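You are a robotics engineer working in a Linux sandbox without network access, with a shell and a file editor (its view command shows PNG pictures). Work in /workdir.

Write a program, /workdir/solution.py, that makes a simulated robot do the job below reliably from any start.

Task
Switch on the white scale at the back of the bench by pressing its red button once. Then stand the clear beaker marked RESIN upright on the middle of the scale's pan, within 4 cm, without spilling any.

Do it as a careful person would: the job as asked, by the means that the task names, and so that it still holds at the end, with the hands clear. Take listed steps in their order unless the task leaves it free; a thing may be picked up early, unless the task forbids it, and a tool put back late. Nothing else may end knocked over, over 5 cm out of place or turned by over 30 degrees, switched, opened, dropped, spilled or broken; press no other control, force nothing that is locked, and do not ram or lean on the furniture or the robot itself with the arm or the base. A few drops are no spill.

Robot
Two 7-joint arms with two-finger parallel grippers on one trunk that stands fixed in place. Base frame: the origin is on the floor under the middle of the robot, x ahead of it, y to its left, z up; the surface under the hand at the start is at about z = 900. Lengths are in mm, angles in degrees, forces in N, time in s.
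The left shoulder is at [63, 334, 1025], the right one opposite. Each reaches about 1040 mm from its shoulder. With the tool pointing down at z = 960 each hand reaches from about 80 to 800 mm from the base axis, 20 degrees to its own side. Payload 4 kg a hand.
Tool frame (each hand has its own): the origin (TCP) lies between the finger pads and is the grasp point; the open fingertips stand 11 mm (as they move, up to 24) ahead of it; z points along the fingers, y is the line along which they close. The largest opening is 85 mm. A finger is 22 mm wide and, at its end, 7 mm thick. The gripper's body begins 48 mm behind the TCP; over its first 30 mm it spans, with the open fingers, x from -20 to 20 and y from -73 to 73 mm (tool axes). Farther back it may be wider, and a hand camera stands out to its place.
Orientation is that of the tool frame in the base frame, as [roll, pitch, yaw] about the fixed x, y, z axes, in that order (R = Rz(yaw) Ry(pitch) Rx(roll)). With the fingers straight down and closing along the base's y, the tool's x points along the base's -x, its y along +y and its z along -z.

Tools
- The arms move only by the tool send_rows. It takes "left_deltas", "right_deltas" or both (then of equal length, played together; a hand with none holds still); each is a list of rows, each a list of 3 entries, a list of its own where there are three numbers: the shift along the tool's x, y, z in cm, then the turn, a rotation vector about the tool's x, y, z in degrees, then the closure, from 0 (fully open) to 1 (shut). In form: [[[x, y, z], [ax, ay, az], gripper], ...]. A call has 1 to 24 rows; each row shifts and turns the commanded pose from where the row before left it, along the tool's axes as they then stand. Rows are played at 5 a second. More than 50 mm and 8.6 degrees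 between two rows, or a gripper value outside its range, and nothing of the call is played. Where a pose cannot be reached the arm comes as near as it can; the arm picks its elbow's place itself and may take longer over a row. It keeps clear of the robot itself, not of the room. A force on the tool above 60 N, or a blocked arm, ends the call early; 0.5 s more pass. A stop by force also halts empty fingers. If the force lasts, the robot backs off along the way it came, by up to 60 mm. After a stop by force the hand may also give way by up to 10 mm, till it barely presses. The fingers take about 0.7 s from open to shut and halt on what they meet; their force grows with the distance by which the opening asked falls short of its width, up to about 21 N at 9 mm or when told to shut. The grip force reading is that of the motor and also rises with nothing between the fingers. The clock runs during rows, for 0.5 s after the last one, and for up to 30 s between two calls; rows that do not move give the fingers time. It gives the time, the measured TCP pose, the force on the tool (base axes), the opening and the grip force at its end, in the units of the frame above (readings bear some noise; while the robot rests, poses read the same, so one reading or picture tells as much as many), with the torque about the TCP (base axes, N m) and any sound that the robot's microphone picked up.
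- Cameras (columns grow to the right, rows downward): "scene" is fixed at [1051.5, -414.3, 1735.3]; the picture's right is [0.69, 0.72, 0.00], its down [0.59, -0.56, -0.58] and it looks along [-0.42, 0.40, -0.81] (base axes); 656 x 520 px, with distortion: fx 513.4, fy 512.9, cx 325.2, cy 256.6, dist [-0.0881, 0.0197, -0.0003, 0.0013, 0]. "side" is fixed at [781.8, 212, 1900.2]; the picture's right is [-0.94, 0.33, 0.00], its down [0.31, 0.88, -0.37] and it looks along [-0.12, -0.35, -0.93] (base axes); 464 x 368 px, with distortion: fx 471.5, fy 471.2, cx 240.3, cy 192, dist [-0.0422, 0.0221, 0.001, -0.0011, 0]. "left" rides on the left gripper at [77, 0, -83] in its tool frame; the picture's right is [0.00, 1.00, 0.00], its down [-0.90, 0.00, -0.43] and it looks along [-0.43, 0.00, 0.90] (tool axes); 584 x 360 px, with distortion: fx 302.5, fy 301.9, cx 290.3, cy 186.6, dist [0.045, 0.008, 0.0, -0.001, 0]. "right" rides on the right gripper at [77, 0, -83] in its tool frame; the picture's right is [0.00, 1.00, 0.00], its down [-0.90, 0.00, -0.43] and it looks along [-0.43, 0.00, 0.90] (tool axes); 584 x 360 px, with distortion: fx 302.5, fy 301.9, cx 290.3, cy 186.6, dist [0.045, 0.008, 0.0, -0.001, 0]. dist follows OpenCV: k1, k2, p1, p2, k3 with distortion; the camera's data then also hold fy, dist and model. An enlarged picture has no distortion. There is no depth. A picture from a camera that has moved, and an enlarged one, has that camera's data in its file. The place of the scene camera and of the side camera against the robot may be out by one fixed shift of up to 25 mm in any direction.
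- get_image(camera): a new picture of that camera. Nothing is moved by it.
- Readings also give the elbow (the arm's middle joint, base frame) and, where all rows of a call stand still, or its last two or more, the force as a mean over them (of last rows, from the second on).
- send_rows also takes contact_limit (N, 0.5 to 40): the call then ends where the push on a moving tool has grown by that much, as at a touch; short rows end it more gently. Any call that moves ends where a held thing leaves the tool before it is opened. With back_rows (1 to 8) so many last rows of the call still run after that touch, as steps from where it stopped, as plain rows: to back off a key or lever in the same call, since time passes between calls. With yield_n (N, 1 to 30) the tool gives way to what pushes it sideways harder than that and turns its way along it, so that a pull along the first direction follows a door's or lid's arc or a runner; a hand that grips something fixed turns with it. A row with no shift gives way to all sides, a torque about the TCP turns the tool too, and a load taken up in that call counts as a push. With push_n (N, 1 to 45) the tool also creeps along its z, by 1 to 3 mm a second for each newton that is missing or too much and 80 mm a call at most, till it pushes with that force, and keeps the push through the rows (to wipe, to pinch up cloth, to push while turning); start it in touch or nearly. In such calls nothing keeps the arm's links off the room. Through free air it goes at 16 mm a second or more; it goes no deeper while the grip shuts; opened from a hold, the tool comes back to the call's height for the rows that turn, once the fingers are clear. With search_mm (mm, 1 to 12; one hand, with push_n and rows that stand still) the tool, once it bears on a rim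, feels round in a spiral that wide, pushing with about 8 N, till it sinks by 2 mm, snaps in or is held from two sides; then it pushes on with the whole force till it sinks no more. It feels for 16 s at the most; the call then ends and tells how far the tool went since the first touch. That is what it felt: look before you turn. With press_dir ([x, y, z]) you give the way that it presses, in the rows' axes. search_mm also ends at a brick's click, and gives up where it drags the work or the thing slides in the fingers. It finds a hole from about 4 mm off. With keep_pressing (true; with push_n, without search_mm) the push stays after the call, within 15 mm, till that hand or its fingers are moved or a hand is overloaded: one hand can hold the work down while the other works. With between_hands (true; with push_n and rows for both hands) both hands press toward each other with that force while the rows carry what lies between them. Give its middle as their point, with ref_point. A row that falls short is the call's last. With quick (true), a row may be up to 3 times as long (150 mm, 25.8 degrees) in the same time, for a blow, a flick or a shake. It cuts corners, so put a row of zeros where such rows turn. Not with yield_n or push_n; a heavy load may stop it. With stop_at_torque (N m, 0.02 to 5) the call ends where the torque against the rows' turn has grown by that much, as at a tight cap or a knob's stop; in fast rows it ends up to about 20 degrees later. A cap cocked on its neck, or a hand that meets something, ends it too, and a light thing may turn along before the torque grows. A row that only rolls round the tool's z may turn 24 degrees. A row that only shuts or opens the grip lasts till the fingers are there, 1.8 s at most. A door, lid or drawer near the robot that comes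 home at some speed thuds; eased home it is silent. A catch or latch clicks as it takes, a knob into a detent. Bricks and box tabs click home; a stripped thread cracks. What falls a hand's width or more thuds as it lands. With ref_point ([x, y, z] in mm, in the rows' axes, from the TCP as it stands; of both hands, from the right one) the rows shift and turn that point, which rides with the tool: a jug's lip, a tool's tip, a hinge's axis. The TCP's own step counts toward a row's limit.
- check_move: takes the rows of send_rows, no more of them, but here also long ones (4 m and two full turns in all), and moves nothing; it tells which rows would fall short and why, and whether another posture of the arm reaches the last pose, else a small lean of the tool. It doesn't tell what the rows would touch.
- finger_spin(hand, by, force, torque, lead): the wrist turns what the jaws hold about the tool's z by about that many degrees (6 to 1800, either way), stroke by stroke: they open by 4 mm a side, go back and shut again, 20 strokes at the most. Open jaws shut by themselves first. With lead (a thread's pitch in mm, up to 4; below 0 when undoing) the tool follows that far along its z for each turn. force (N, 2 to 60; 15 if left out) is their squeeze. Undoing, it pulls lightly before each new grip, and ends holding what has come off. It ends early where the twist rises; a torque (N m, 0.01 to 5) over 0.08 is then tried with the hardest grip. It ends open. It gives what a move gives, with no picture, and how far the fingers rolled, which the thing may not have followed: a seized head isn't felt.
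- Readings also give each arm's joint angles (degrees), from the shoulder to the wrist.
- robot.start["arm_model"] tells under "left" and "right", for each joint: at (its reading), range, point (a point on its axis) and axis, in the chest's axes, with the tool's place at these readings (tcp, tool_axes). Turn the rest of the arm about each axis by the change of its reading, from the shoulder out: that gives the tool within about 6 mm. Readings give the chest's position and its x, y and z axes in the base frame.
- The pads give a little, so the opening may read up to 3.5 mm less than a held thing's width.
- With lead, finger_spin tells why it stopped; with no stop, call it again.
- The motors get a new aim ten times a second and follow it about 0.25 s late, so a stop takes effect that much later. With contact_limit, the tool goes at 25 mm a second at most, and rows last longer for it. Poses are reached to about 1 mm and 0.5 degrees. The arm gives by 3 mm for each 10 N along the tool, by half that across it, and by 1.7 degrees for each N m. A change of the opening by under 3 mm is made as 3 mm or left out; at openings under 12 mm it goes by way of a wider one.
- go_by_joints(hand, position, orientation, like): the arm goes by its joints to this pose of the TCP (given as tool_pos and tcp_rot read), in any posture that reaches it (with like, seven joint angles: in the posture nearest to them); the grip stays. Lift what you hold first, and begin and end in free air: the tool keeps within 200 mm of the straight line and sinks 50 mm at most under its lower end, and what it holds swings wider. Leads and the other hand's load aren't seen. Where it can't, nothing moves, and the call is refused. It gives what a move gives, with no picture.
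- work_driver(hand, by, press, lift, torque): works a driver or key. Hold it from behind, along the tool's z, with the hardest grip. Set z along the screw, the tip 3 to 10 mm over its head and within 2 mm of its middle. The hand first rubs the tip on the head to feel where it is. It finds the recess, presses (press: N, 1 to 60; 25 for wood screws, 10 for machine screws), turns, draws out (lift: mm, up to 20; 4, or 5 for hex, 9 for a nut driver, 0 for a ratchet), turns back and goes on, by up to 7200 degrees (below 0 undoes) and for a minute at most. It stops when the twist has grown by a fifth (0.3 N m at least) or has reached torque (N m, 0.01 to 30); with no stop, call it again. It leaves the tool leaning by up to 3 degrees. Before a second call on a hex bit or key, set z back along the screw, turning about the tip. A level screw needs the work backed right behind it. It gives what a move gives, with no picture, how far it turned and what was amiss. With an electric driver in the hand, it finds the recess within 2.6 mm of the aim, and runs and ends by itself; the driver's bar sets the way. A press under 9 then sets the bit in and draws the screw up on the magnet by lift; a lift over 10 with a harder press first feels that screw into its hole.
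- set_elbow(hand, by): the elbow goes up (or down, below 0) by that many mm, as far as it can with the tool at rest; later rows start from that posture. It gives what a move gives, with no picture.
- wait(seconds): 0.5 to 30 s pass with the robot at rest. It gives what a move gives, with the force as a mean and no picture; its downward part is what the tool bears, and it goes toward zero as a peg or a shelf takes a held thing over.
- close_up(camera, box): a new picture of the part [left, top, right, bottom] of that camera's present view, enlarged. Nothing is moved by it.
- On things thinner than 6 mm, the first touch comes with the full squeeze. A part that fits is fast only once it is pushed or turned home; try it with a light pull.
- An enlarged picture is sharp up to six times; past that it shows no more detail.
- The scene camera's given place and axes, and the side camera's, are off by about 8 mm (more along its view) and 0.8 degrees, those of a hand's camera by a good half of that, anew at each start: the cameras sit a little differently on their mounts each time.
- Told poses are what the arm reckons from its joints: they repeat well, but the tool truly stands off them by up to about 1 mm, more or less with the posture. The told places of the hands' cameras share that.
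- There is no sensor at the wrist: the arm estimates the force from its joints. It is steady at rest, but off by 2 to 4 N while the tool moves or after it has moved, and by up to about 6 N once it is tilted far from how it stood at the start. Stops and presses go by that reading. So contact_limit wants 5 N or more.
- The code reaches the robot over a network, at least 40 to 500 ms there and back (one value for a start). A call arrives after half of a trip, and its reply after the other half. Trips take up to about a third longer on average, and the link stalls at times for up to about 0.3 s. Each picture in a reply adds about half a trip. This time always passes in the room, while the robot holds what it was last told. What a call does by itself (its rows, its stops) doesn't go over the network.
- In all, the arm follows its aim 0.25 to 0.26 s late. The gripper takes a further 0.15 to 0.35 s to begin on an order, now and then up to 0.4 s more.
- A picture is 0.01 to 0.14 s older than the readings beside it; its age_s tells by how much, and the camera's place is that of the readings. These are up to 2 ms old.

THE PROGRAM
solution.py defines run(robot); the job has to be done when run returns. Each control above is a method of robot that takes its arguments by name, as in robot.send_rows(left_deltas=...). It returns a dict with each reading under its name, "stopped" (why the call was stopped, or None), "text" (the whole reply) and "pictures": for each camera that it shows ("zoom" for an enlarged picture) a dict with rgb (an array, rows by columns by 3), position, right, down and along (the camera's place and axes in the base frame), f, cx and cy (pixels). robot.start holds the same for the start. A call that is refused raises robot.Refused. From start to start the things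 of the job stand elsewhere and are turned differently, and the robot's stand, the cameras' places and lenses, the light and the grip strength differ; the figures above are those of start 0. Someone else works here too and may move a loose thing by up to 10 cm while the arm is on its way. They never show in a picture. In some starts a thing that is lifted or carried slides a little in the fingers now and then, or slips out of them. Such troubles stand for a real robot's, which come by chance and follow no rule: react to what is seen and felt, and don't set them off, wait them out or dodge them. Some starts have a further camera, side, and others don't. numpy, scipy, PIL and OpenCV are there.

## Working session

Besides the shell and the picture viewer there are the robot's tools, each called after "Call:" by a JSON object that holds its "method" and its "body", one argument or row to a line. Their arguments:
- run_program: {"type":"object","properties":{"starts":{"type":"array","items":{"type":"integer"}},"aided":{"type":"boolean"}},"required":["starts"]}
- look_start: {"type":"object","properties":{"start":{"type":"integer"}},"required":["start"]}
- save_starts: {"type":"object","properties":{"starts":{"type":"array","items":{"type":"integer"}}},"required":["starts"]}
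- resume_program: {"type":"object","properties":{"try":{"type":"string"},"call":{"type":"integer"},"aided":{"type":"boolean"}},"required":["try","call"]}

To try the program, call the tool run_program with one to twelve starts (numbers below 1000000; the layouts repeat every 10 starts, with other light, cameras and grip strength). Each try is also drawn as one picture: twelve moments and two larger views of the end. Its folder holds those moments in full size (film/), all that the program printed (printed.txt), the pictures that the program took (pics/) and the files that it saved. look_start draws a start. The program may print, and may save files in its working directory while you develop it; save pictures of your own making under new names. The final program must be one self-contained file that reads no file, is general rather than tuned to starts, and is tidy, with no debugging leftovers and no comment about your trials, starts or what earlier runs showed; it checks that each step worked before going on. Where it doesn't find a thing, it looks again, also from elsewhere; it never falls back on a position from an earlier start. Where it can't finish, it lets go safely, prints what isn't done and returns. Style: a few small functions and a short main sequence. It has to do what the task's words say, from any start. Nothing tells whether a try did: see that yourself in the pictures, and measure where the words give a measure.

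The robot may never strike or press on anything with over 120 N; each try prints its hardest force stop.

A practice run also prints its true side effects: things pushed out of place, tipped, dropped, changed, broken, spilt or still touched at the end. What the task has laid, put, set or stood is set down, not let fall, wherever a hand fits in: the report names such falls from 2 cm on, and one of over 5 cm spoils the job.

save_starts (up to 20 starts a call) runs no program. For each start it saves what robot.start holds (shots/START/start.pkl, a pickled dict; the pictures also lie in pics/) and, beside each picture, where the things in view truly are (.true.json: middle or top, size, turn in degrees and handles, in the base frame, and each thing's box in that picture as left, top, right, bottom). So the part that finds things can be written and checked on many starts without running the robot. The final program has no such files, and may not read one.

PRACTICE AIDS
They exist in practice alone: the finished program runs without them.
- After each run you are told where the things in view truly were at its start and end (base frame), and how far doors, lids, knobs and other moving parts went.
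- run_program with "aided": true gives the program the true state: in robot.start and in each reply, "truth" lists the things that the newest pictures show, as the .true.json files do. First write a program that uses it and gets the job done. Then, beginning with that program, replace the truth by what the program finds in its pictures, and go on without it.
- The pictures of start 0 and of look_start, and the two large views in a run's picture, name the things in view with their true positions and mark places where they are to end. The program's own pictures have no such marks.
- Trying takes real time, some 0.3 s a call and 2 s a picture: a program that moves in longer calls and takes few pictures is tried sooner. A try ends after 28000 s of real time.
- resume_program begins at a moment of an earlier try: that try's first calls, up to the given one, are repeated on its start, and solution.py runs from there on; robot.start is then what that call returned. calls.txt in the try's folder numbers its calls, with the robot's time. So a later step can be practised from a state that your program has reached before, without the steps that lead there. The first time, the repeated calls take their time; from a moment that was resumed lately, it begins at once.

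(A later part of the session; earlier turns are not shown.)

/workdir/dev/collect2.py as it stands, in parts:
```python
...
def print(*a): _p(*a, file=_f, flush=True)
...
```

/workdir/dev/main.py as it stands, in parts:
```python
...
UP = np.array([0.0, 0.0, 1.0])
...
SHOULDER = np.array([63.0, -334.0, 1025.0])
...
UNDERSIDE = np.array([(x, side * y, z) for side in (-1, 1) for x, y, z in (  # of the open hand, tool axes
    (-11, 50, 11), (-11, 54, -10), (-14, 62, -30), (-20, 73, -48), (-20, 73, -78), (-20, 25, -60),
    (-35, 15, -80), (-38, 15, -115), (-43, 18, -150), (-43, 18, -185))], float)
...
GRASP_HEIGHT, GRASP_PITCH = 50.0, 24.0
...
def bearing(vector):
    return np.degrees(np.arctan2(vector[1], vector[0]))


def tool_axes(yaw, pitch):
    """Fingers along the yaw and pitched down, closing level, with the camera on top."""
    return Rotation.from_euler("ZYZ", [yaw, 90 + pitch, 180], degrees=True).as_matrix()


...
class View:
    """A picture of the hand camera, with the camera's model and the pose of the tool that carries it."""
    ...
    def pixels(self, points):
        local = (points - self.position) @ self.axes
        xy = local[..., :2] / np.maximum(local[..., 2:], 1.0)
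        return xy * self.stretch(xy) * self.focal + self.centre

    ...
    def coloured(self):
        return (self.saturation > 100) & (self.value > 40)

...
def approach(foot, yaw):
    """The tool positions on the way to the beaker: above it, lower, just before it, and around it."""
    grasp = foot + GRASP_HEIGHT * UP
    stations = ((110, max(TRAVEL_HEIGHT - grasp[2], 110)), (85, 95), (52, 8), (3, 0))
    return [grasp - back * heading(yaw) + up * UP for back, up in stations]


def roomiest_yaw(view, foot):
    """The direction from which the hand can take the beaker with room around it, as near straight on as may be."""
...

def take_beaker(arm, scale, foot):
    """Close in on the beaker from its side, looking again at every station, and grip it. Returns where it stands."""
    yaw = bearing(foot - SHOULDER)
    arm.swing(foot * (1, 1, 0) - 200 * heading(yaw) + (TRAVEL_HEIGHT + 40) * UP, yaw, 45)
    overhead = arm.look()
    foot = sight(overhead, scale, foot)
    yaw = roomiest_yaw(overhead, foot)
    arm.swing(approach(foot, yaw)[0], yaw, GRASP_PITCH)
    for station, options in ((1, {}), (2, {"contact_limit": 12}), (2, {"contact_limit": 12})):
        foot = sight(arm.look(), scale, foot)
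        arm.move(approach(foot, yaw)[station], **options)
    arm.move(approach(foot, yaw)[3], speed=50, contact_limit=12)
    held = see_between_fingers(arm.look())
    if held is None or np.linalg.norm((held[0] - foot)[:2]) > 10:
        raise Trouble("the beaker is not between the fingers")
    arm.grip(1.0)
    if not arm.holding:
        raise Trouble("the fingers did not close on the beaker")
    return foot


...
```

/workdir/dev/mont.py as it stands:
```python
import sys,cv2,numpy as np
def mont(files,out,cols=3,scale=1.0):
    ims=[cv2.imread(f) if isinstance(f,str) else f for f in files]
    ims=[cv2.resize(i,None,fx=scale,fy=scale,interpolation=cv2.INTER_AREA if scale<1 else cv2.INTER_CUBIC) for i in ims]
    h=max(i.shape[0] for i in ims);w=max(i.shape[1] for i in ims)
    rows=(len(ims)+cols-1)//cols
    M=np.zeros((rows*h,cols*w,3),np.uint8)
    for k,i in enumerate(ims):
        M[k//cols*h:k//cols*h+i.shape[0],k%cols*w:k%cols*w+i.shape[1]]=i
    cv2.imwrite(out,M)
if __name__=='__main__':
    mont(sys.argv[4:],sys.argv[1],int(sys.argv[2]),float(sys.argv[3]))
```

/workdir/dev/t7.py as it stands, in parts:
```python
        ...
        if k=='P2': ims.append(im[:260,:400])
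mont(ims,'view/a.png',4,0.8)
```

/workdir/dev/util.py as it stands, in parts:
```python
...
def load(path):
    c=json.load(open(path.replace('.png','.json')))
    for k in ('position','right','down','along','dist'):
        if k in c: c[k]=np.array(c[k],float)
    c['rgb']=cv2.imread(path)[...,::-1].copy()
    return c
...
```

View /workdir/runs/007_start20/film.png

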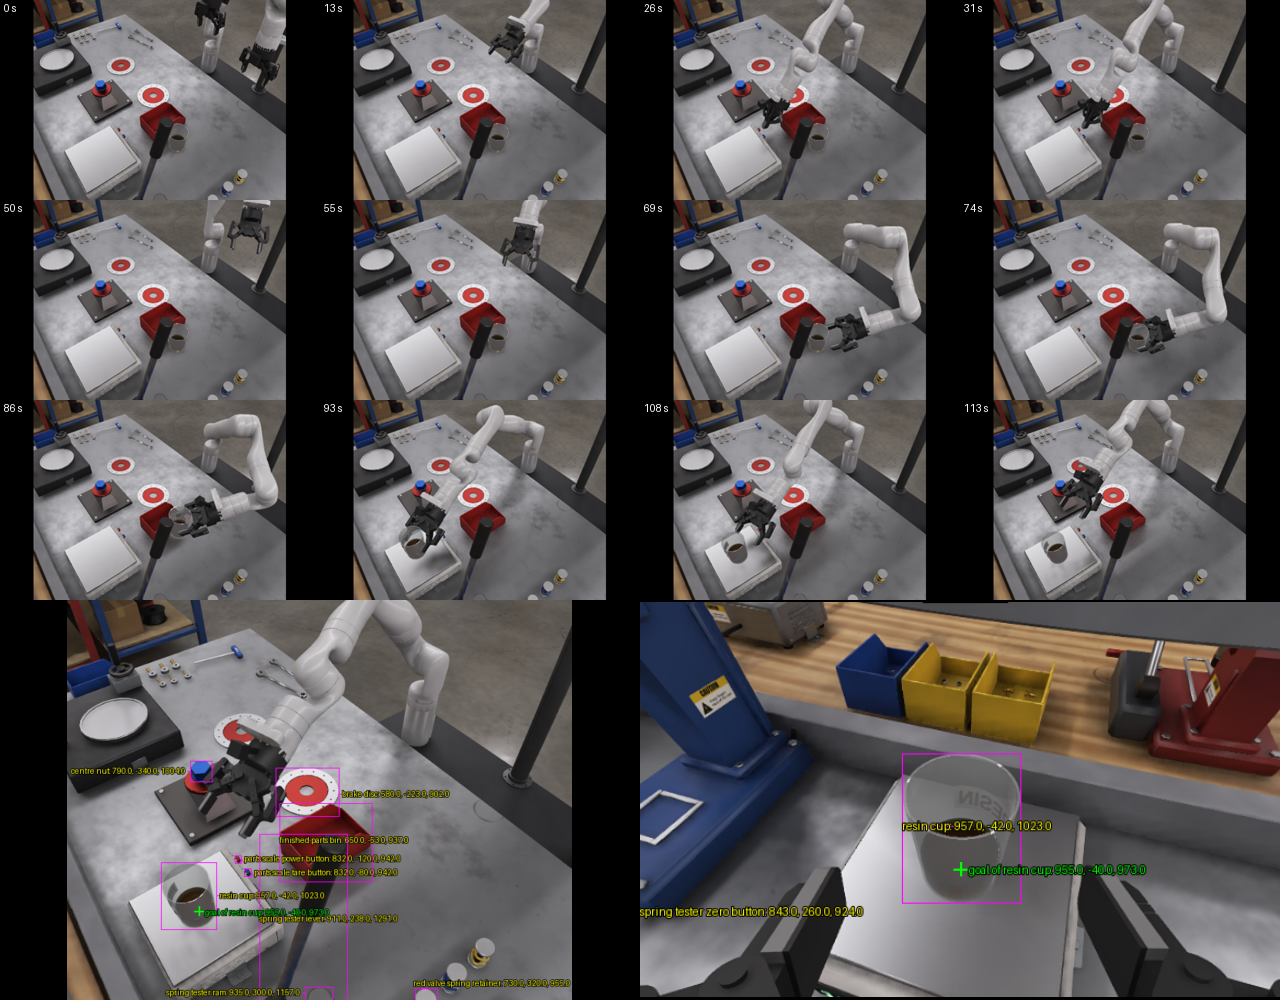

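```bash
cd /workdir && cat > dev/sum.py <<'E'
import sys,glob,re,ast,numpy as np
for d in sorted(glob.glob('runs/%s_start*'%sys.argv[1]),key=lambda d:int(d.split('start')[1])):
    try: L=open(d+'/log.txt').read().splitlines()
    except FileNotFoundError: continue
    el=[ast.literal_eval(re.search(r"el (\[.*?\])",l).group(1))[2] for l in L if ' el [' in l]
    ev=[l.split()[0]+'@'+l.split()[1]+(':click' if 'click' in l else '')+(':F' if 'changed by' in l else ':'+l[l.index('STOP'):][:120] if 'STOP' in l else '') for l in L if 'STOP' in l or 'click' in l or l.startswith('set_elbow')]
    ev+=[l[:150] for l in L if l.startswith(('REFUSED','CHECK')) or 'thud' in l]
    sc=[float(re.search(r", ([-\d.]+)\]$",l).group(1)) for l in L if l.startswith('   peak')]
    yaw=[l.split()[-1] for l in L if 'roomiest' in l]
    H=[ast.literal_eval(L[i-1].split('peak ')[1])[0] for i,l in enumerate(L) if 'see_between_fingers [' in l]
    H=np.array(H) if H else np.zeros((1,4))
    print(d[5:],'el',min(el),'yaw',yaw,'minsc',sorted(sc[1:])[:3],'h',H[:,2].min().round(),H[:,2].max().round(),'tilt',H[:,3].min().round(),H[:,3].max().round(),ev)
E
python dev/sum.py 007; sed -n 7,16p runs/007_start21/log.txt | cut -c1-250
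```

```text
007_start20 el 1216.1 yaw ['-31.4'] minsc [0.75, 0.75, 0.76] h 50.0 51.0 tilt -1.0 1.0 ['send_rows@29.1:click:F']
007_start21 el 1226.1 yaw ['53.06'] minsc [0.74, 0.75, 0.76] h 49.0 53.0 tilt -2.0 2.0 ['send_rows@26.6:click:F', 'send_rows@101.3:F']
send_rows 16.0 [733.3, -66.7, 1032.5] [-180.0, -37.8, -1.0] F [2.2, 0.7, 0.7] q [22, 37, -14, 69, -142, -46, 129] el [298.1, -241.0, 1360.0] op 85.2 0.1  None
PIC 1 switch_on ([452.0, 184.0, 950.0], 0)
send_rows 18.4 [732.9, -67.0, 1032.9] [-180.0, -38.0, -0.9] F [1.9, 0.4, 0.1] q [22, 37, -13, 70, -142, -46, 129] el [296.8, -241.0, 1361.0] op 0.0 25.8  None
send_rows 23.3 [793.1, -67.6, 953.9] [-180.0, -37.9, -0.4] F [0.4, 0.6, 0.0] q [20, 48, -12, 63, -140, -40, 130] el [355.1, -225.9, 1305.9] op 0.0 25.6  None
send_rows 26.6 [807.0, -67.9, 954.1] [179.9, -37.7, -0.4] F [-2.9, -0.3, 1.0] q [20, 50, -13, 59, -140, -42, 132] el [366.2, -227.0, 1295.2] op 0.0 22.6 click STOP stopped in row 13 (right hand): the force on the tool changed by as much as was asked;
send_rows 27.9 [793.8, -68.7, 954.4] [179.9, -38.3, -0.4] F [0.8, -0.6, -0.8] q [20, 48, -12, 64, -139, -40, 129] el [354.9, -228.2, 1307.1] op 0.0 25.1  None
send_rows 29.7 [731.2, -68.2, 1032.3] [180.0, -38.0, -0.8] F [1.6, -0.3, 0.2] q [21, 37, -14, 70, -141, -46, 128] el [296.0, -244.0, 1361.8] op 0.0 25.8  None
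PIC 2 <genexpr> ([452.0, 184.0, 950.0], 0)
   see_display_lit bool
send_rows 32.3 [731.5, -67.9, 1032.6] [-180.0, -37.9, -0.9] F [1.3, -0.5, 0.3] q [21, 37, -14, 70, -141, -46, 128] el [297.0, -243.1, 1362.0] op 85.2 0.0  None
```

Call:
{"method": "run_program", "body": {
  "starts": [22,23,24,25,26,27,28,29],
  "aided": true
}}

```text
start 22: the program ran to its end; ended at 109 s after 68 calls; force stops 0; side effects: none; picture: runs/008_start22/film.png
truly, at the start (base frame, mm): parts scale power button middle [782.0, -120.0, 942.0], slid to -0.0 (shut 0.0, open 4.0); resin cup middle [324.0, 300.0, 950.0], turned 127.0 degrees; parts scale pan top [905.0, -40.0, 973.0], turned -90.0 degrees; yellow valve spring retainer middle [530.0, 320.0, 955.0], slid to -0.0 (shut 0.0, open 16.0); finished parts bin middle [561.0, -150.0, 937.0], turned -90.0 degrees; valve spring middle [530.0, 320.0, 917.0], turned 90.0 degrees; brake disc middle [491.0, -320.0, 902.0], turned -90.0 degrees; blue valve spring retainer middle [605.0, 320.0, 955.0], slid to -0.0 (shut 0.0, open 16.0); valve spring middle [605.0, 320.0, 917.0], turned 90.0 degrees; red valve spring retainer middle [680.0, 320.0, 955.0], slid to -0.0 (shut 0.0, open 16.0); red hub bearing middle [580.0, 430.0, 934.0], slid to 0.0 (shut 0.0, open 14.0)
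truly, at the end (base frame, mm): parts scale power button middle [782.0, -120.0, 942.0], slid to -0.0 (shut 0.0, open 4.0); resin cup middle [905.0, -39.0, 1023.0], turned 79.0 degrees; parts scale pan top [905.0, -40.0, 973.0], turned -90.0 degrees; parts scale tare button middle [782.0, -80.0, 942.0], slid to -0.0 (shut 0.0, open 4.0); centre nut middle [740.0, -340.0, 1004.0], turned 90.0 degrees; finished parts bin middle [561.0, -150.0, 937.0], turned -90.0 degrees; spring tester lever middle [861.0, 238.0, 1291.0], turned to -0.0 degrees (shut 0.0, open 70.0); spring tester ram middle [885.0, 300.0, 1157.0], slid to -0.0 (shut 0.0, open 75.0); spring tester zero button middle [793.0, 260.0, 924.0], slid to -0.0 (shut 0.0, open 4.0); screwdriver middle [300.0, 850.0, 912.0], turned -80.0 degrees; gold hub bearing middle [540.0, 550.0, 934.0], slid to 0.0 (shut 0.0, open 14.0); red valve spring retainer middle [680.0, 320.0, 955.0], slid to -0.0 (shut 0.0, open 16.0)
truly, parts that move: parts scale power button slides from 0 (shut) to 4 (open) mm: -0 at the start, -0 to 3.5 on the way, -0 at the end; yellow valve spring retainer slides from 0 (shut) to 16 (open) mm: -0 at the start, -0 to -0 on the way, -0 at the end; blue valve spring retainer slides from 0 (shut) to 16 (open) mm: -0 at the start, -0 to -0 on the way, -0 at the end; red valve spring retainer slides from 0 (shut) to 16 (open) mm: -0 at the start, -0 to -0 on the way, -0 at the end; red hub bearing slides from 0 (shut) to 14 (open) mm: 0 at the start, 0 to 0 on the way, 0 at the end; gold hub bearing slides from 0 (shut) to 14 (open) mm: 0 at the start, 0 to 0 on the way, 0 at the end; parts scale tare button slides from 0 (shut) to 4 (open) mm: -0 at the start, -0 to -0 on the way, -0 at the end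; spring tester zero button slides from 0 (shut) to 4 (open) mm: -0 at the start, -0 to -0 on the way, -0 at the end
Done: the scale is on and the beaker stands on the middle of its pan.

start 23: the program ran to its end; ended at 103 s after 62 calls; force stops 0; side effects: none; picture: runs/008_start23/film.png
truly, at the start (base frame, mm): parts scale power button middle [832.0, -170.0, 942.0], slid to -0.0 (shut 0.0, open 4.0); resin cup middle [675.0, 7.0, 950.0], turned 105.0 degrees; parts scale pan top [955.0, -90.0, 973.0], turned -90.0 degrees; finished parts bin middle [575.0, -200.0, 937.0], turned -90.0 degrees; brake disc middle [505.0, -370.0, 902.0], turned -90.0 degrees; yellow valve spring retainer middle [580.0, 270.0, 955.0], slid to -0.0 (shut 0.0, open 16.0); valve spring middle [580.0, 270.0, 917.0], turned 90.0 degrees; blue valve spring retainer middle [655.0, 270.0, 955.0], slid to -0.0 (shut 0.0, open 16.0); valve spring middle [655.0, 270.0, 917.0], turned 90.0 degrees; centre nut middle [790.0, -390.0, 1004.0], turned 90.0 degrees
truly, at the end (base frame, mm): parts scale power button middle [832.0, -170.0, 942.0], slid to -0.0 (shut 0.0, open 4.0); resin cup middle [957.0, -91.0, 1023.0], turned 93.0 degrees; parts scale pan top [955.0, -90.0, 973.0], turned -90.0 degrees; parts scale tare button middle [832.0, -130.0, 942.0], slid to -0.0 (shut 0.0, open 4.0); centre nut middle [790.0, -390.0, 1004.0], turned 90.0 degrees; finished parts bin middle [575.0, -200.0, 937.0], turned -90.0 degrees; spring tester lever middle [911.0, 188.0, 1291.0], turned to -0.0 degrees (shut 0.0, open 70.0); spring tester ram middle [935.0, 250.0, 1157.0], slid to -0.0 (shut 0.0, open 75.0); spring tester zero button middle [843.0, 210.0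, 924.0], slid to -0.0 (shut 0.0, open 4.0); screwdriver middle [350.0, 800.0, 912.0], turned -80.0 degrees; red valve spring retainer middle [730.0, 270.0, 955.0], slid to -0.0 (shut 0.0, open 16.0)
truly, parts that move: parts scale power button slides from 0 (shut) to 4 (open) mm: -0 at the start, -0 to 3.9 on the way, -0 at the end; yellow valve spring retainer slides from 0 (shut) to 16 (open) mm: -0 at the start, -0 to -0 on the way, -0 at the end; blue valve spring retainer slides from 0 (shut) to 16 (open) mm: -0 at the start, -0 to -0 on the way, -0 at the end; parts scale tare button slides from 0 (shut) to 4 (open) mm: -0 at the start, -0 to -0 on the way, -0 at the end; spring tester zero button slides from 0 (shut) to 4 (open) mm: -0 at the start, -0 to -0 on the way, -0 at the end; red valve spring retainer slides from 0 (shut) to 16 (open) mm: -0 at the start, -0 to -0 on the way, -0 at the end; spring tester lever turns from 0 (shut) to 70 (open) degrees: -0 at the start, -0 to -0 on the way, -0 at the end; red hub bearing slides from 0 (shut) to 14 (open) mm: 0 at the start, 0 to 0 on the way, 0 at the end
Done: the scale is on and the beaker stands on the middle of its pan.

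start 24: the program ran to its end; ended at 124 s after 63 calls; force stops 0; side effects: none; picture: runs/008_start24/film.png
truly, at the start (base frame, mm): parts scale power button middle [832.0, -70.0, 942.0], slid to -0.0 (shut 0.0, open 4.0); resin cup middle [655.0, 264.0, 950.0], turned -140.0 degrees; parts scale pan top [955.0, 10.0, 973.0], turned -90.0 degrees; brake disc middle [580.0, -145.0, 902.0], turned -90.0 degrees; yellow valve spring retainer middle [580.0, 370.0, 955.0], slid to -0.0 (shut 0.0, open 16.0); finished parts bin middle [650.0, 25.0, 937.0], turned -90.0 degrees; valve spring middle [580.0, 370.0, 917.0], turned 90.0 degrees; blue valve spring retainer middle [655.0, 370.0, 955.0], slid to -0.0 (shut 0.0, open 16.0)
truly, at the end (base frame, mm): parts scale power button middle [832.0, -70.0, 942.0], slid to -0.0 (shut 0.0, open 4.0); resin cup middle [959.0, 8.0, 1023.0], turned -165.0 degrees; parts scale pan top [955.0, 10.0, 973.0], turned -90.0 degrees; parts scale tare button middle [832.0, -30.0, 942.0], slid to -0.0 (shut 0.0, open 4.0); finished parts bin middle [650.0, 25.0, 937.0], turned -90.0 degrees; centre nut middle [790.0, -290.0, 1004.0], turned 90.0 degrees; spring tester lever middle [911.0, 288.0, 1291.0], turned to -0.0 degrees (shut 0.0, open 70.0); brake disc middle [580.0, -145.0, 902.0], turned -90.0 degrees; spring tester ram middle [935.0, 350.0, 1157.0], slid to -0.0 (shut 0.0, open 75.0); spring tester zero button middle [843.0, 310.0, 924.0], slid to -0.0 (shut 0.0, open 4.0); screwdriver middle [350.0, 900.0, 912.0], turned -80.0 degrees
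truly, parts that move: parts scale power button slides from 0 (shut) to 4 (open) mm: -0 at the start, -0 to 3.6 on the way, -0 at the end; yellow valve spring retainer slides from 0 (shut) to 16 (open) mm: -0 at the start, -0 to -0 on the way, -0 at the end; blue valve spring retainer slides from 0 (shut) to 16 (open) mm: -0 at the start, -0 to -0 on the way, -0 at the end; parts scale tare button slides from 0 (shut) to 4 (open) mm: -0 at the start, -0 to -0 on the way, -0 at the end; spring tester zero button slides from 0 (shut) to 4 (open) mm: -0 at the start, -0 to -0 on the way, -0 at the end; red valve spring retainer slides from 0 (shut) to 16 (open) mm: -0 at the start, -0 to -0 on the way, -0 at the end; red hub bearing slides from 0 (shut) to 14 (open) mm: 0 at the start, 0 to 0 on the way, 0 at the end; spring tester lever turns from 0 (shut) to 70 (open) degrees: -0 at the start, -0 to -0 on the way, -0 at the end
Done: the scale is on and the beaker stands on the middle of its pan.

start 25: the program ran to its end; ended at 98 s after 61 calls; force stops 0; side effects: none; picture: runs/008_start25/film.png
truly, at the start (base frame, mm): parts scale power button middle [733.0, -120.0, 942.0], slid to -0.0 (shut 0.0, open 4.0); resin cup middle [460.0, 173.0, 950.0], turned -91.0 degrees; parts scale pan top [855.0, -40.0, 973.0], turned -90.0 degrees; finished parts bin middle [487.0, -150.0, 937.0], turned -90.0 degrees; brake disc middle [417.0, -320.0, 902.0], turned -90.0 degrees; yellow valve spring retainer middle [480.0, 320.0, 955.0], slid to -0.0 (shut 0.0, open 16.0); valve spring middle [480.0, 320.0, 917.0], turned 90.0 degrees; blue valve spring retainer middle [555.0, 320.0, 955.0], slid to -0.0 (shut 0.0, open 16.0); valve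 spring middle [555.0, 320.0, 917.0], turned 90.0 degrees; red valve spring retainer middle [630.0, 320.0, 955.0], slid to -0.0 (shut 0.0, open 16.0); centre nut middle [690.0, -340.0, 1004.0], turned 90.0 degrees; red hub bearing middle [530.0, 430.0, 934.0], slid to 0.0 (shut 0.0, open 14.0); parts scale tare button middle [733.0, -80.0, 942.0], slid to -0.0 (shut 0.0, open 4.0); valve spring middle [630.0, 320.0, 917.0], turned 90.0 degrees
truly, at the end (base frame, mm): parts scale power button middle [733.0, -120.0, 942.0], slid to -0.0 (shut 0.0, open 4.0); resin cup middle [858.0, -40.0, 1023.0], turned -122.0 degrees; parts scale pan top [855.0, -40.0, 973.0], turned -90.0 degrees; parts scale tare button middle [733.0, -80.0, 942.0], slid to -0.0 (shut 0.0, open 4.0); centre nut middle [690.0, -340.0, 1004.0], turned 90.0 degrees; finished parts bin middle [487.0, -150.0, 937.0], turned -90.0 degrees; spring tester lever middle [811.0, 238.0, 1291.0], turned to -0.0 degrees (shut 0.0, open 70.0); spring tester ram middle [835.0, 300.0, 1157.0], slid to -0.0 (shut 0.0, open 75.0); spring tester zero button middle [743.0, 260.0, 924.0], slid to -0.0 (shut 0.0, open 4.0); gold hub bearing middle [490.0, 550.0, 934.0], slid to 0.0 (shut 0.0, open 14.0); wheel hub middle [490.0, 550.0, 914.0], turned 90.0 degrees
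truly, parts that move: parts scale power button slides from 0 (shut) to 4 (open) mm: -0 at the start, -0 to 4 on the way, -0 at the end; yellow valve spring retainer slides from 0 (shut) to 16 (open) mm: -0 at the start, -0 to -0 on the way, -0 at the end; blue valve spring retainer slides from 0 (shut) to 16 (open) mm: -0 at the start, -0 to -0 on the way, -0 at the end; red valve spring retainer slides from 0 (shut) to 16 (open) mm: -0 at the start, -0 to -0 on the way, -0 at the end; red hub bearing slides from 0 (shut) to 14 (open) mm: 0 at the start, 0 to 0 on the way, 0 at the end; parts scale tare button slides from 0 (shut) to 4 (open) mm: -0 at the start, -0 to -0 on the way, -0 at the end; gold hub bearing slides from 0 (shut) to 14 (open) mm: 0 at the start, 0 to 0 on the way, 0 at the end; spring tester zero button slides from 0 (shut) to 4 (open) mm: -0 at the start, -0 to -0 on the way, -0 at the end
Done: the scale is on and the beaker stands on the middle of its pan.

start 26: the program ran to its end; ended at 109 s after 64 calls; force stops 0; side effects: none; picture: runs/008_start26/film.png
truly, at the start (base frame, mm): parts scale power button middle [732.0, -170.0, 942.0], slid to -0.0 (shut 0.0, open 4.0); resin cup middle [416.0, 366.0, 950.0], turned -1.0 degrees; parts scale pan top [855.0, -90.0, 973.0], turned -90.0 degrees; yellow valve spring retainer middle [480.0, 270.0, 955.0], slid to -0.0 (shut 0.0, open 16.0); blue valve spring retainer middle [555.0, 270.0, 955.0], slid to -0.0 (shut 0.0, open 16.0); valve spring middle [480.0, 270.0, 917.0], turned 90.0 degrees; valve spring middle [555.0, 270.0, 917.0], turned 90.0 degrees; red valve spring retainer middle [630.0, 270.0, 955.0], slid to -0.0 (shut 0.0, open 16.0);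 red hub bearing middle [530.0, 380.0, 934.0], slid to 0.0 (shut 0.0, open 14.0); wheel hub middle [530.0, 380.0, 914.0], turned 90.0 degrees; combination wrench middle [270.0, -702.0, 904.0], turned -78.0 degrees; valve spring middle [630.0, 270.0, 917.0], turned 90.0 degrees; brake disc middle [490.0, -561.0, 902.0], turned -90.0 degrees; combination wrench middle [210.0, -752.0, 903.0], turned -86.0 degrees; gold hub bearing middle [490.0, 500.0, 934.0], slid to 0.0 (shut 0.0, open 14.0); finished parts bin middle [550.0, -91.0, 937.0], turned -90.0 degrees
truly, at the end (base frame, mm): parts scale power button middle [732.0, -170.0, 942.0], slid to -0.0 (shut 0.0, open 4.0); resin cup middle [854.0, -90.0, 1023.0], turned -33.0 degrees; parts scale pan top [855.0, -90.0, 973.0], turned -90.0 degrees; parts scale tare button middle [732.0, -130.0, 942.0], slid to -0.0 (shut 0.0, open 4.0); finished parts bin middle [550.0, -91.0, 937.0], turned -90.0 degrees; centre nut middle [690.0, -390.0, 1004.0], turned 90.0 degrees; spring tester lever middle [811.0, 188.0, 1291.0], turned to -0.0 degrees (shut 0.0, open 70.0); screwdriver middle [250.0, 800.0, 912.0], turned -80.0 degrees; spring tester ram middle [835.0, 250.0, 1157.0], slid to -0.0 (shut 0.0, open 75.0); brake disc middle [480.0, -261.0, 902.0], turned -90.0 degrees; spring tester zero button middle [743.0, 210.0, 924.0], slid to -0.0 (shut 0.0, open 4.0); gold hub bearing middle [490.0, 500.0, 934.0], slid to 0.0 (shut 0.0, open 14.0); wheel bearing middle [500.0, 770.0, 906.0], turned -90.0 degrees; red valve spring retainer middle [630.0, 270.0, 955.0], slid to -0.0 (shut 0.0, open 16.0); wheel hub middle [490.0, 500.0, 914.0], turned 90.0 degrees
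truly, parts that move: parts scale power button slides from 0 (shut) to 4 (open) mm: -0 at the start, -0 to 3.2 on the way, -0 at the end; yellow valve spring retainer slides from 0 (shut) to 16 (open) mm: -0 at the start, -0 to -0 on the way, -0 at the end; blue valve spring retainer slides from 0 (shut) to 16 (open) mm: -0 at the start, -0 to -0 on the way, -0 at the end; red valve spring retainer slides from 0 (shut) to 16 (open) mm: -0 at the start, -0 to -0 on the way, -0 at the end; red hub bearing slides from 0 (shut) to 14 (open) mm: 0 at the start, 0 to 0 on the way, 0 at the end; gold hub bearing slides from 0 (shut) to 14 (open) mm: 0 at the start, 0 to 0 on the way, 0 at the end; parts scale tare button slides from 0 (shut) to 4 (open) mm: -0 at the start, -0 to -0 on the way, -0 at the end; spring tester zero button slides from 0 (shut) to 4 (open) mm: -0 at the start, -0 to -0 on the way, -0 at the end
Done: the scale is on and the beaker stands on the middle of its pan.

start 27: the program ran to its end; ended at 131 s after 65 calls; force stops 0; side effects: none; picture: runs/008_start27/film.png
truly, at the start (base frame, mm): parts scale power button middle [783.0, -120.0, 942.0], slid to -0.0 (shut 0.0, open 4.0); resin cup middle [377.0, 239.0, 950.0], turned 121.0 degrees; parts scale pan top [905.0, -40.0, 973.0], turned -90.0 degrees; brake disc middle [530.0, -208.0, 902.0], turned -90.0 degrees; yellow valve spring retainer middle [530.0, 320.0, 955.0], slid to -0.0 (shut 0.0, open 16.0); finished parts bin middle [600.0, -38.0, 937.0], turned -90.0 degrees; valve spring middle [530.0, 320.0, 917.0], turned 90.0 degrees; blue valve spring retainer middle [605.0, 320.0, 955.0], slid to -0.0 (shut 0.0, open 16.0); centre nut middle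 [740.0, -340.0, 1004.0], turned 90.0 degrees; valve spring middle [605.0, 320.0, 917.0], turned 90.0 degrees; brake disc middle [540.0, -508.0, 902.0], turned -90.0 degrees; red valve spring retainer middle [680.0, 320.0, 955.0], slid to -0.0 (shut 0.0, open 16.0); red hub bearing middle [580.0, 430.0, 934.0], slid to 0.0 (shut 0.0, open 14.0); wheel hub middle [580.0, 430.0, 914.0], turned 90.0 degrees
truly, at the end (base frame, mm): parts scale power button middle [783.0, -120.0, 942.0], slid to -0.0 (shut 0.0, open 4.0); resin cup middle [907.0, -39.0, 1023.0], turned 79.0 degrees; parts scale pan top [905.0, -40.0, 973.0], turned -90.0 degrees; parts scale tare button middle [783.0, -80.0, 942.0], slid to -0.0 (shut 0.0, open 4.0); finished parts bin middle [600.0, -38.0, 937.0], turned -90.0 degrees; centre nut middle [740.0, -340.0, 1004.0], turned 90.0 degrees; spring tester lever middle [861.0, 238.0, 1291.0], turned to -0.0 degrees (shut 0.0, open 70.0); brake disc middle [530.0, -208.0, 902.0], turned -90.0 degrees; spring tester ram middle [885.0, 300.0, 1157.0], slid to -0.0 (shut 0.0, open 75.0); spring tester zero button middle [793.0, 260.0, 924.0], slid to -0.0 (shut 0.0, open 4.0); screwdriver middle [300.0, 850.0, 912.0], turned -80.0 degrees; red valve spring retainer middle [680.0, 320.0, 955.0], slid to -0.0 (shut 0.0, open 16.0); gold hub bearing middle [540.0, 550.0, 934.0], slid to 0.0 (shut 0.0, open 14.0)
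truly, parts that move: parts scale power button slides from 0 (shut) to 4 (open) mm: -0 at the start, -0 to 3.7 on the way, -0 at the end; yellow valve spring retainer slides from 0 (shut) to 16 (open) mm: -0 at the start, -0 to -0 on the way, -0 at the end; blue valve spring retainer slides from 0 (shut) to 16 (open) mm: -0 at the start, -0 to -0 on the way, -0 at the end; red valve spring retainer slides from 0 (shut) to 16 (open) mm: -0 at the start, -0 to -0 on the way, -0 at the end; red hub bearing slides from 0 (shut) to 14 (open) mm: 0 at the start, 0 to 0 on the way, 0 at the end; gold hub bearing slides from 0 (shut) to 14 (open) mm: 0 at the start, 0 to 0 on the way, 0 at the end; parts scale tare button slides from 0 (shut) to 4 (open) mm: -0 at the start, -0 to -0 on the way, -0 at the end; spring tester zero button slides from 0 (shut) to 4 (open) mm: -0 at the start, -0 to -0 on the way, -0 at the end
Done: the scale is on and the beaker stands on the middle of its pan.

start 28: the program ran to its end; ended at 98 s after 61 calls; force stops 0; side effects: none; picture: runs/008_start28/film.png
truly, at the start (base frame, mm): parts scale power button middle [783.0, -120.0, 942.0], slid to -0.0 (shut 0.0, open 4.0); resin cup middle [592.0, 218.0, 950.0], turned 161.0 degrees; parts scale pan top [905.0, -40.0, 973.0], turned -90.0 degrees; brake disc middle [530.0, -287.0, 902.0], turned -90.0 degrees; finished parts bin middle [600.0, -117.0, 937.0], turned -90.0 degrees; yellow valve spring retainer middle [530.0, 320.0, 955.0], slid to -0.0 (shut 0.0, open 16.0); valve spring middle [530.0, 320.0, 917.0], turned 90.0 degrees; blue valve spring retainer middle [605.0, 320.0, 955.0], slid to -0.0 (shut 0.0, open 16.0); valve spring middle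 [605.0, 320.0, 917.0], turned 90.0 degrees
truly, at the end (base frame, mm): parts scale power button middle [783.0, -120.0, 942.0], slid to -0.0 (shut 0.0, open 4.0); resin cup middle [905.0, -40.0, 1023.0], turned 135.0 degrees; parts scale pan top [905.0, -40.0, 973.0], turned -90.0 degrees; parts scale tare button middle [783.0, -80.0, 942.0], slid to -0.0 (shut 0.0, open 4.0); finished parts bin middle [600.0, -117.0, 937.0], turned -90.0 degrees; centre nut middle [740.0, -340.0, 1004.0], turned 90.0 degrees; spring tester lever middle [861.0, 238.0, 1291.0], turned to -0.0 degrees (shut 0.0, open 70.0); spring tester ram middle [885.0, 300.0, 1157.0], slid to -0.0 (shut 0.0, open 75.0); spring tester zero button middle [793.0, 260.0, 924.0], slid to -0.0 (shut 0.0, open 4.0); screwdriver middle [300.0, 850.0, 912.0], turned -80.0 degrees; brake disc middle [530.0, -287.0, 902.0], turned -90.0 degrees; gold hub bearing middle [540.0, 550.0, 934.0], slid to 0.0 (shut 0.0, open 14.0)
truly, parts that move: parts scale power button slides from 0 (shut) to 4 (open) mm: -0 at the start, -0 to 3 on the way, -0 at the end; yellow valve spring retainer slides from 0 (shut) to 16 (open) mm: -0 at the start, -0 to -0 on the way, -0 at the end; blue valve spring retainer slides from 0 (shut) to 16 (open) mm: -0 at the start, -0 to -0 on the way, -0 at the end; gold hub bearing slides from 0 (shut) to 14 (open) mm: 0 at the start, 0 to 0 on the way, 0 at the end; parts scale tare button slides from 0 (shut) to 4 (open) mm: -0 at the start, -0 to -0 on the way, -0 at the end; spring tester zero button slides from 0 (shut) to 4 (open) mm: -0 at the start, -0 to -0 on the way, -0 at the end; red valve spring retainer slides from 0 (shut) to 16 (open) mm: -0 at the start, -0 to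 -0 on the way, -0 at the end; red hub bearing slides from 0 (shut) to 14 (open) mm: 0 at the start, 0 to 0 on the way, 0 at the end
Done: the scale is on and the beaker stands on the middle of its pan.

start 29: the program ran to its end; ended at 119 s after 67 calls; force stops 0; side effects: none; picture: runs/008_start29/film.png
truly, at the start (base frame, mm): parts scale power button middle [832.0, -120.0, 942.0], slid to -0.0 (shut 0.0, open 4.0); resin cup middle [337.0, 250.0, 950.0], turned -23.0 degrees; parts scale pan top [955.0, -40.0, 973.0], turned -90.0 degrees; yellow valve spring retainer middle [580.0, 320.0, 955.0], slid to -0.0 (shut 0.0, open 16.0); brake disc middle [580.0, -143.0, 902.0], turned -90.0 degrees; valve spring middle [580.0, 320.0, 917.0], turned 90.0 degrees; finished parts bin middle [650.0, 27.0, 937.0], turned -90.0 degrees; blue valve spring retainer middle [655.0, 320.0, 955.0], slid to -0.0 (shut 0.0, open 16.0)
truly, at the end (base frame, mm): parts scale power button middle [832.0, -120.0, 942.0], slid to -0.0 (shut 0.0, open 4.0); resin cup middle [955.0, -41.0, 1023.0], turned -70.0 degrees; parts scale pan top [955.0, -40.0, 973.0], turned -90.0 degrees; parts scale tare button middle [832.0, -80.0, 942.0], slid to -0.0 (shut 0.0, open 4.0); centre nut middle [790.0, -340.0, 1004.0], turned 90.0 degrees; finished parts bin middle [650.0, 27.0, 937.0], turned -90.0 degrees; spring tester lever middle [911.0, 238.0, 1291.0], turned to -0.0 degrees (shut 0.0, open 70.0); brake disc middle [580.0, -143.0, 902.0], turned -90.0 degrees; spring tester ram middle [935.0, 300.0, 1157.0], slid to -0.0 (shut 0.0, open 75.0); spring tester zero button middle [843.0, 260.0, 924.0], slid to -0.0 (shut 0.0, open 4.0); screwdriver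 middle [350.0, 850.0, 912.0], turned -80.0 degrees; red valve spring retainer middle [730.0, 320.0, 955.0], slid to -0.0 (shut 0.0, open 16.0)
truly, parts that move: parts scale power button slides from 0 (shut) to 4 (open) mm: -0 at the start, -0 to 3.5 on the way, -0 at the end; yellow valve spring retainer slides from 0 (shut) to 16 (open) mm: -0 at the start, -0 to -0 on the way, -0 at the end; blue valve spring retainer slides from 0 (shut) to 16 (open) mm: -0 at the start, -0 to -0 on the way, -0 at the end; parts scale tare button slides from 0 (shut) to 4 (open) mm: -0 at the start, -0 to -0 on the way, -0 at the end; spring tester zero button slides from 0 (shut) to 4 (open) mm: -0 at the start, -0 to -0 on the way, -0 at the end; red valve spring retainer slides from 0 (shut) to 16 (open) mm: -0 at the start, -0 to -0 on the way, -0 at the end; red hub bearing slides from 0 (shut) to 14 (open) mm: 0 at the start, 0 to 0 on the way, 0 at the end; gold hub bearing slides from 0 (shut) to 14 (open) mm: 0 at the start, 0 to 0 on the way, 0 at the end
Done: the scale is on and the beaker stands on the middle of its pan.
```

```bash
cd /workdir && python dev/sum.py 008; cat > dev/t9.py <<'E'
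import sys; sys.path.insert(0,'dev')
import pickle,glob,numpy as np
from main import *
from mont import mont
ims=[]
for d in sorted(sum([glob.glob('runs/%s_start*'%a) for a in sys.argv[1:]],[])):
    S=pickle.load(open(d+'/shots.pkl','rb'))
    e=[s for s in S if s['caller']=='take_beaker'][0]
    v=View(e['pic'],*e['pose'],e['err']); c=np.array(e['truth']['resin cup']['centre'])-50*UP
    im=v.rgb[...,::-1].copy(); im[v.coloured()]=(0,255,255)
    yaw=bearing(c-SHOULDER); r=roomiest_yaw(v,c)
    for y,col in ((yaw,(0,0,255)),(r,(0,255,0))):
        axes, stations = tool_axes(y, GRASP_PITCH), approach(c, y)
        points = np.vstack([station + UNDERSIDE @ axes.T for station in np.linspace(*stations[2:], 3)])
        for p in v.pixels(points): cv2.circle(im,tuple(p.astype(int)),2,col,-1)
    cv2.putText(im,d[-7:]+' %d'%round(r-yaw),(10,30),0,1,(255,0,0),2)
    ims.append(im[:,60:-60])
mont(ims,'view/a.png',4,0.75)
E
python dev/t9.py 007 008
```

```text
008_start22 el 1289.1 yaw ['67.84'] minsc [0.61, 0.64, 0.64] h 49.0 51.0 tilt -3.0 3.0 ['send_rows@27.5:click:F', 'send_rows@102.1:F']
008_start23 el 1252.0 yaw ['29.21'] minsc [0.65, 0.68, 0.68] h 47.0 56.0 tilt -2.0 14.0 ['send_rows@26.4:click:F']
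008_start24 el 1229.0 yaw ['45.13'] minsc [0.71, 0.73, 0.77] h 48.0 50.0 tilt -1.0 1.0 ['send_rows@30.2:click:F']
008_start25 el 1316.9 yaw ['52.1'] minsc [0.64, 0.66, 0.67] h 50.0 52.0 tilt -3.0 3.0 ['send_rows@25.5:click:F', 'send_rows@90.8:F']
008_start26 el 1313.0 yaw ['48.25'] minsc [0.6, 0.64, 0.67] h 49.0 51.0 tilt -3.0 2.0 ['send_rows@29.4:click:F', 'send_rows@101.8:F']
008_start27 el 1288.2 yaw ['61.36'] minsc [0.62, 0.66, 0.69] h 49.0 52.0 tilt -2.0 2.0 ['send_rows@31.8:click:F']
008_start28 el 1289.9 yaw ['46.41'] minsc [0.66, 0.66, 0.67] h 49.0 50.0 tilt -3.0 4.0 ['send_rows@25.8:click:F', 'send_rows@90.8:F']
008_start29 el 1246.1 yaw ['64.88'] minsc [0.62, 0.68, 0.73] h 48.0 50.0 tilt -3.0 1.0 ['send_rows@28.4:click:F', 'send_rows@110.9:F']
```

View /workdir/view/a.png

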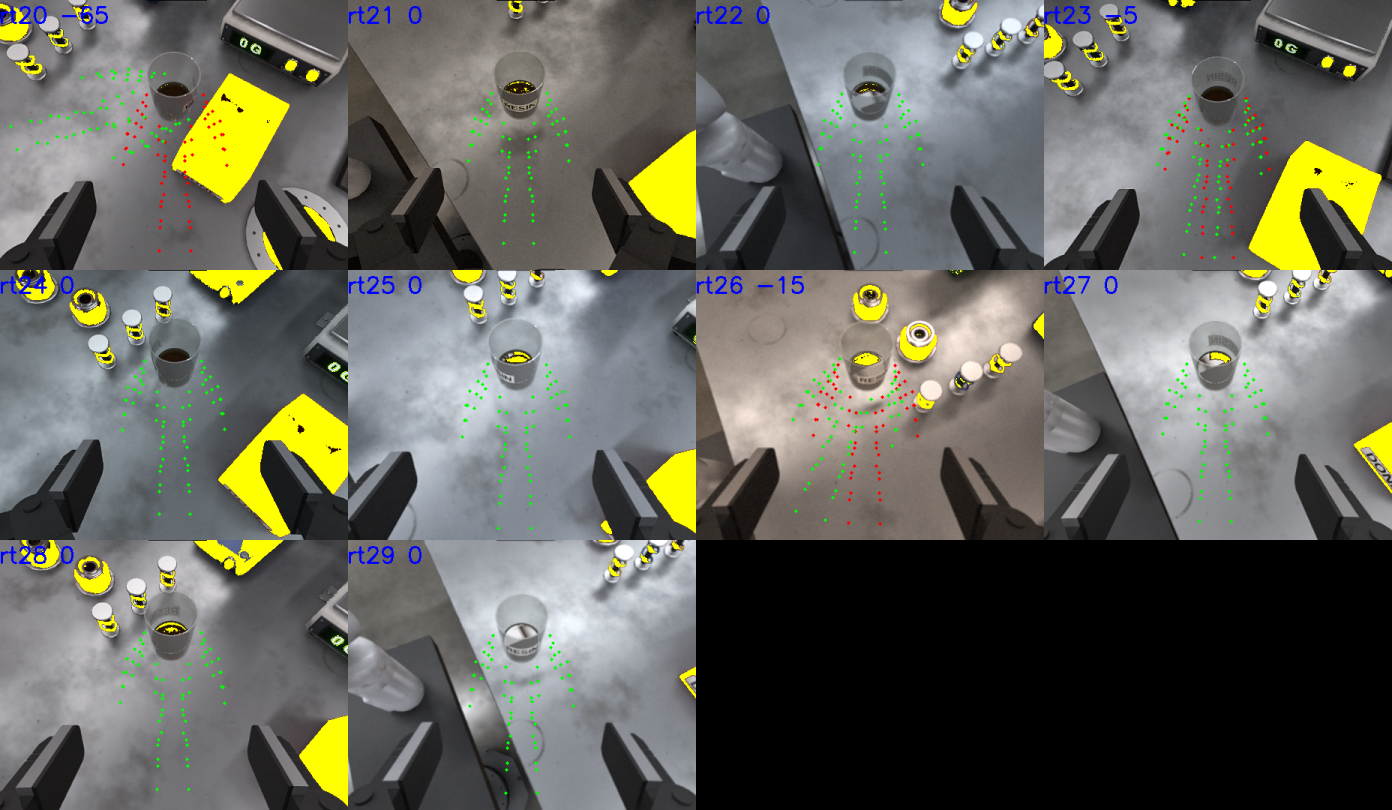

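```bash
cd /workdir && sed -n '/PIC 8/,$p' runs/008_start23/log.txt | sed 's/ q \[.*\] op/ op/' | cut -c1-170; ls runs/008_start23; cat runs/008_start23/printed.txt | head
```

```text
PIC 8 take_beaker ([675.0, 7.0, 950.0], 0)
   peak [[3.57, 0.24, 50.62, -0.48], 0.73]
   see_between_fingers [[674.86, 7.66, 900.52], -0.48]
send_rows 70.1 [671.2, 5.3, 950.1] [179.8, -66.0, 29.4] F [-0.9, -1.5, -1.4] op 73.3 34.8  None
PIC 9 beaker_in_hand ([675.0, 7.0, 950.0], 0)
   peak [[5.13, 0.26, 49.9, -2.34], 0.76]
   see_between_fingers [[677.34, 9.03, 900.04], -2.34]
send_rows 73.9 [671.8, 3.8, 1055.6] [-179.4, -63.5, 28.6] F [0.0, -3.7, -3.2] op 73.3 34.6  None
PIC 10 beaker_in_hand ([676.0, 6.0, 1052.0], 14)
   peak [[5.35, 0.16, 46.97, 13.81], 0.65]
   see_between_fingers [[665.34, 0.38, 1004.1], 13.81]
send_rows 76.8 [669.8, 5.4, 1057.0] [178.4, -77.5, 30.9] F [-2.2, -4.3, -2.4] op 73.3 34.8  None
PIC 11 beaker_in_hand ([675.0, 8.0, 1055.0], 0)
   peak [[5.1, 0.31, 48.68, -0.33], 0.69]
   see_between_fingers [[674.35, 8.32, 1005.68], -0.33]
PIC 12 beaker_in_hand ([675.0, 8.0, 1055.0], 0)
   peak [[5.07, 0.26, 48.27, -0.25], 0.69]
   see_between_fingers [[674.29, 8.22, 1005.27], -0.25]
send_rows 82.7 [820.7, -47.3, 1055.4] [-179.5, -77.0, 21.1] F [-0.3, -5.4, -3.7] op 72.8 34.3  None
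PIC 13 beaker_in_hand ([826.0, -45.0, 1057.0], 1)
   peak [[4.76, 0.26, 51.77, 0.44], 0.79]
   see_between_fingers [[824.69, -45.44, 1007.17], 0.44]
send_rows 86.6 [951.6, -92.3, 1053.7] [-179.7, -77.6, 15.1] F [-0.8, -3.0, -2.7] op 72.3 33.0  None
PIC 14 beaker_in_hand ([957.0, -91.0, 1058.0], 0)
   peak [[4.84, -0.22, 55.12, -0.2], 0.68]
   see_between_fingers [[956.48, -91.19, 1008.82], -0.2]
PIC 15 beaker_in_hand ([957.0, -91.0, 1059.0], 0)
   peak [[4.62, 0.06, 55.67, -0.16], 0.68]
   see_between_fingers [[956.16, -90.98, 1009.37], -0.16]
send_rows 94.8 [951.4, -92.6, 1018.0] [179.9, -77.7, 15.4] F [0.1, -4.2, 1.6] op 72.3 32.9  None
PIC 16 beaker_in_hand ([957.0, -91.0, 1023.0], 0)
   peak [[4.65, 0.73, 55.95, -0.16], 0.76]
   see_between_fingers [[955.81, -90.63, 973.95], -0.16]
send_rows 98.5 [951.4, -92.6, 1018.0] [-180.0, -77.7, 15.4] F [1.1, -3.8, -2.8] op 85.3 0.1  None
send_rows 100.3 [897.0, -107.3, 1021.5] [179.9, -77.7, 15.5] F [1.3, -4.0, -0.6] op 85.3 0.0  None
send_rows 101.4 [898.1, -106.5, 1028.4] [-180.0, -77.8, 15.4] F [0.3, -4.5, -0.1] op 85.3 0.1  None
send_rows 103.1 [850.4, -119.8, 1129.8] [-180.0, -77.7, 15.3] F [0.7, -2.9, -0.5] op 85.3 0.0  None
PIC 17 weigh_beaker ([957.0, -91.0, 1023.0], 0)
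   peak [[956.25, -91.97], 0.81]
calls.txt
film
film.png
log.txt
pics
printed.txt
shots.pkl
solution.py
Done: the scale is on and the beaker stands on the middle of its pan.
```

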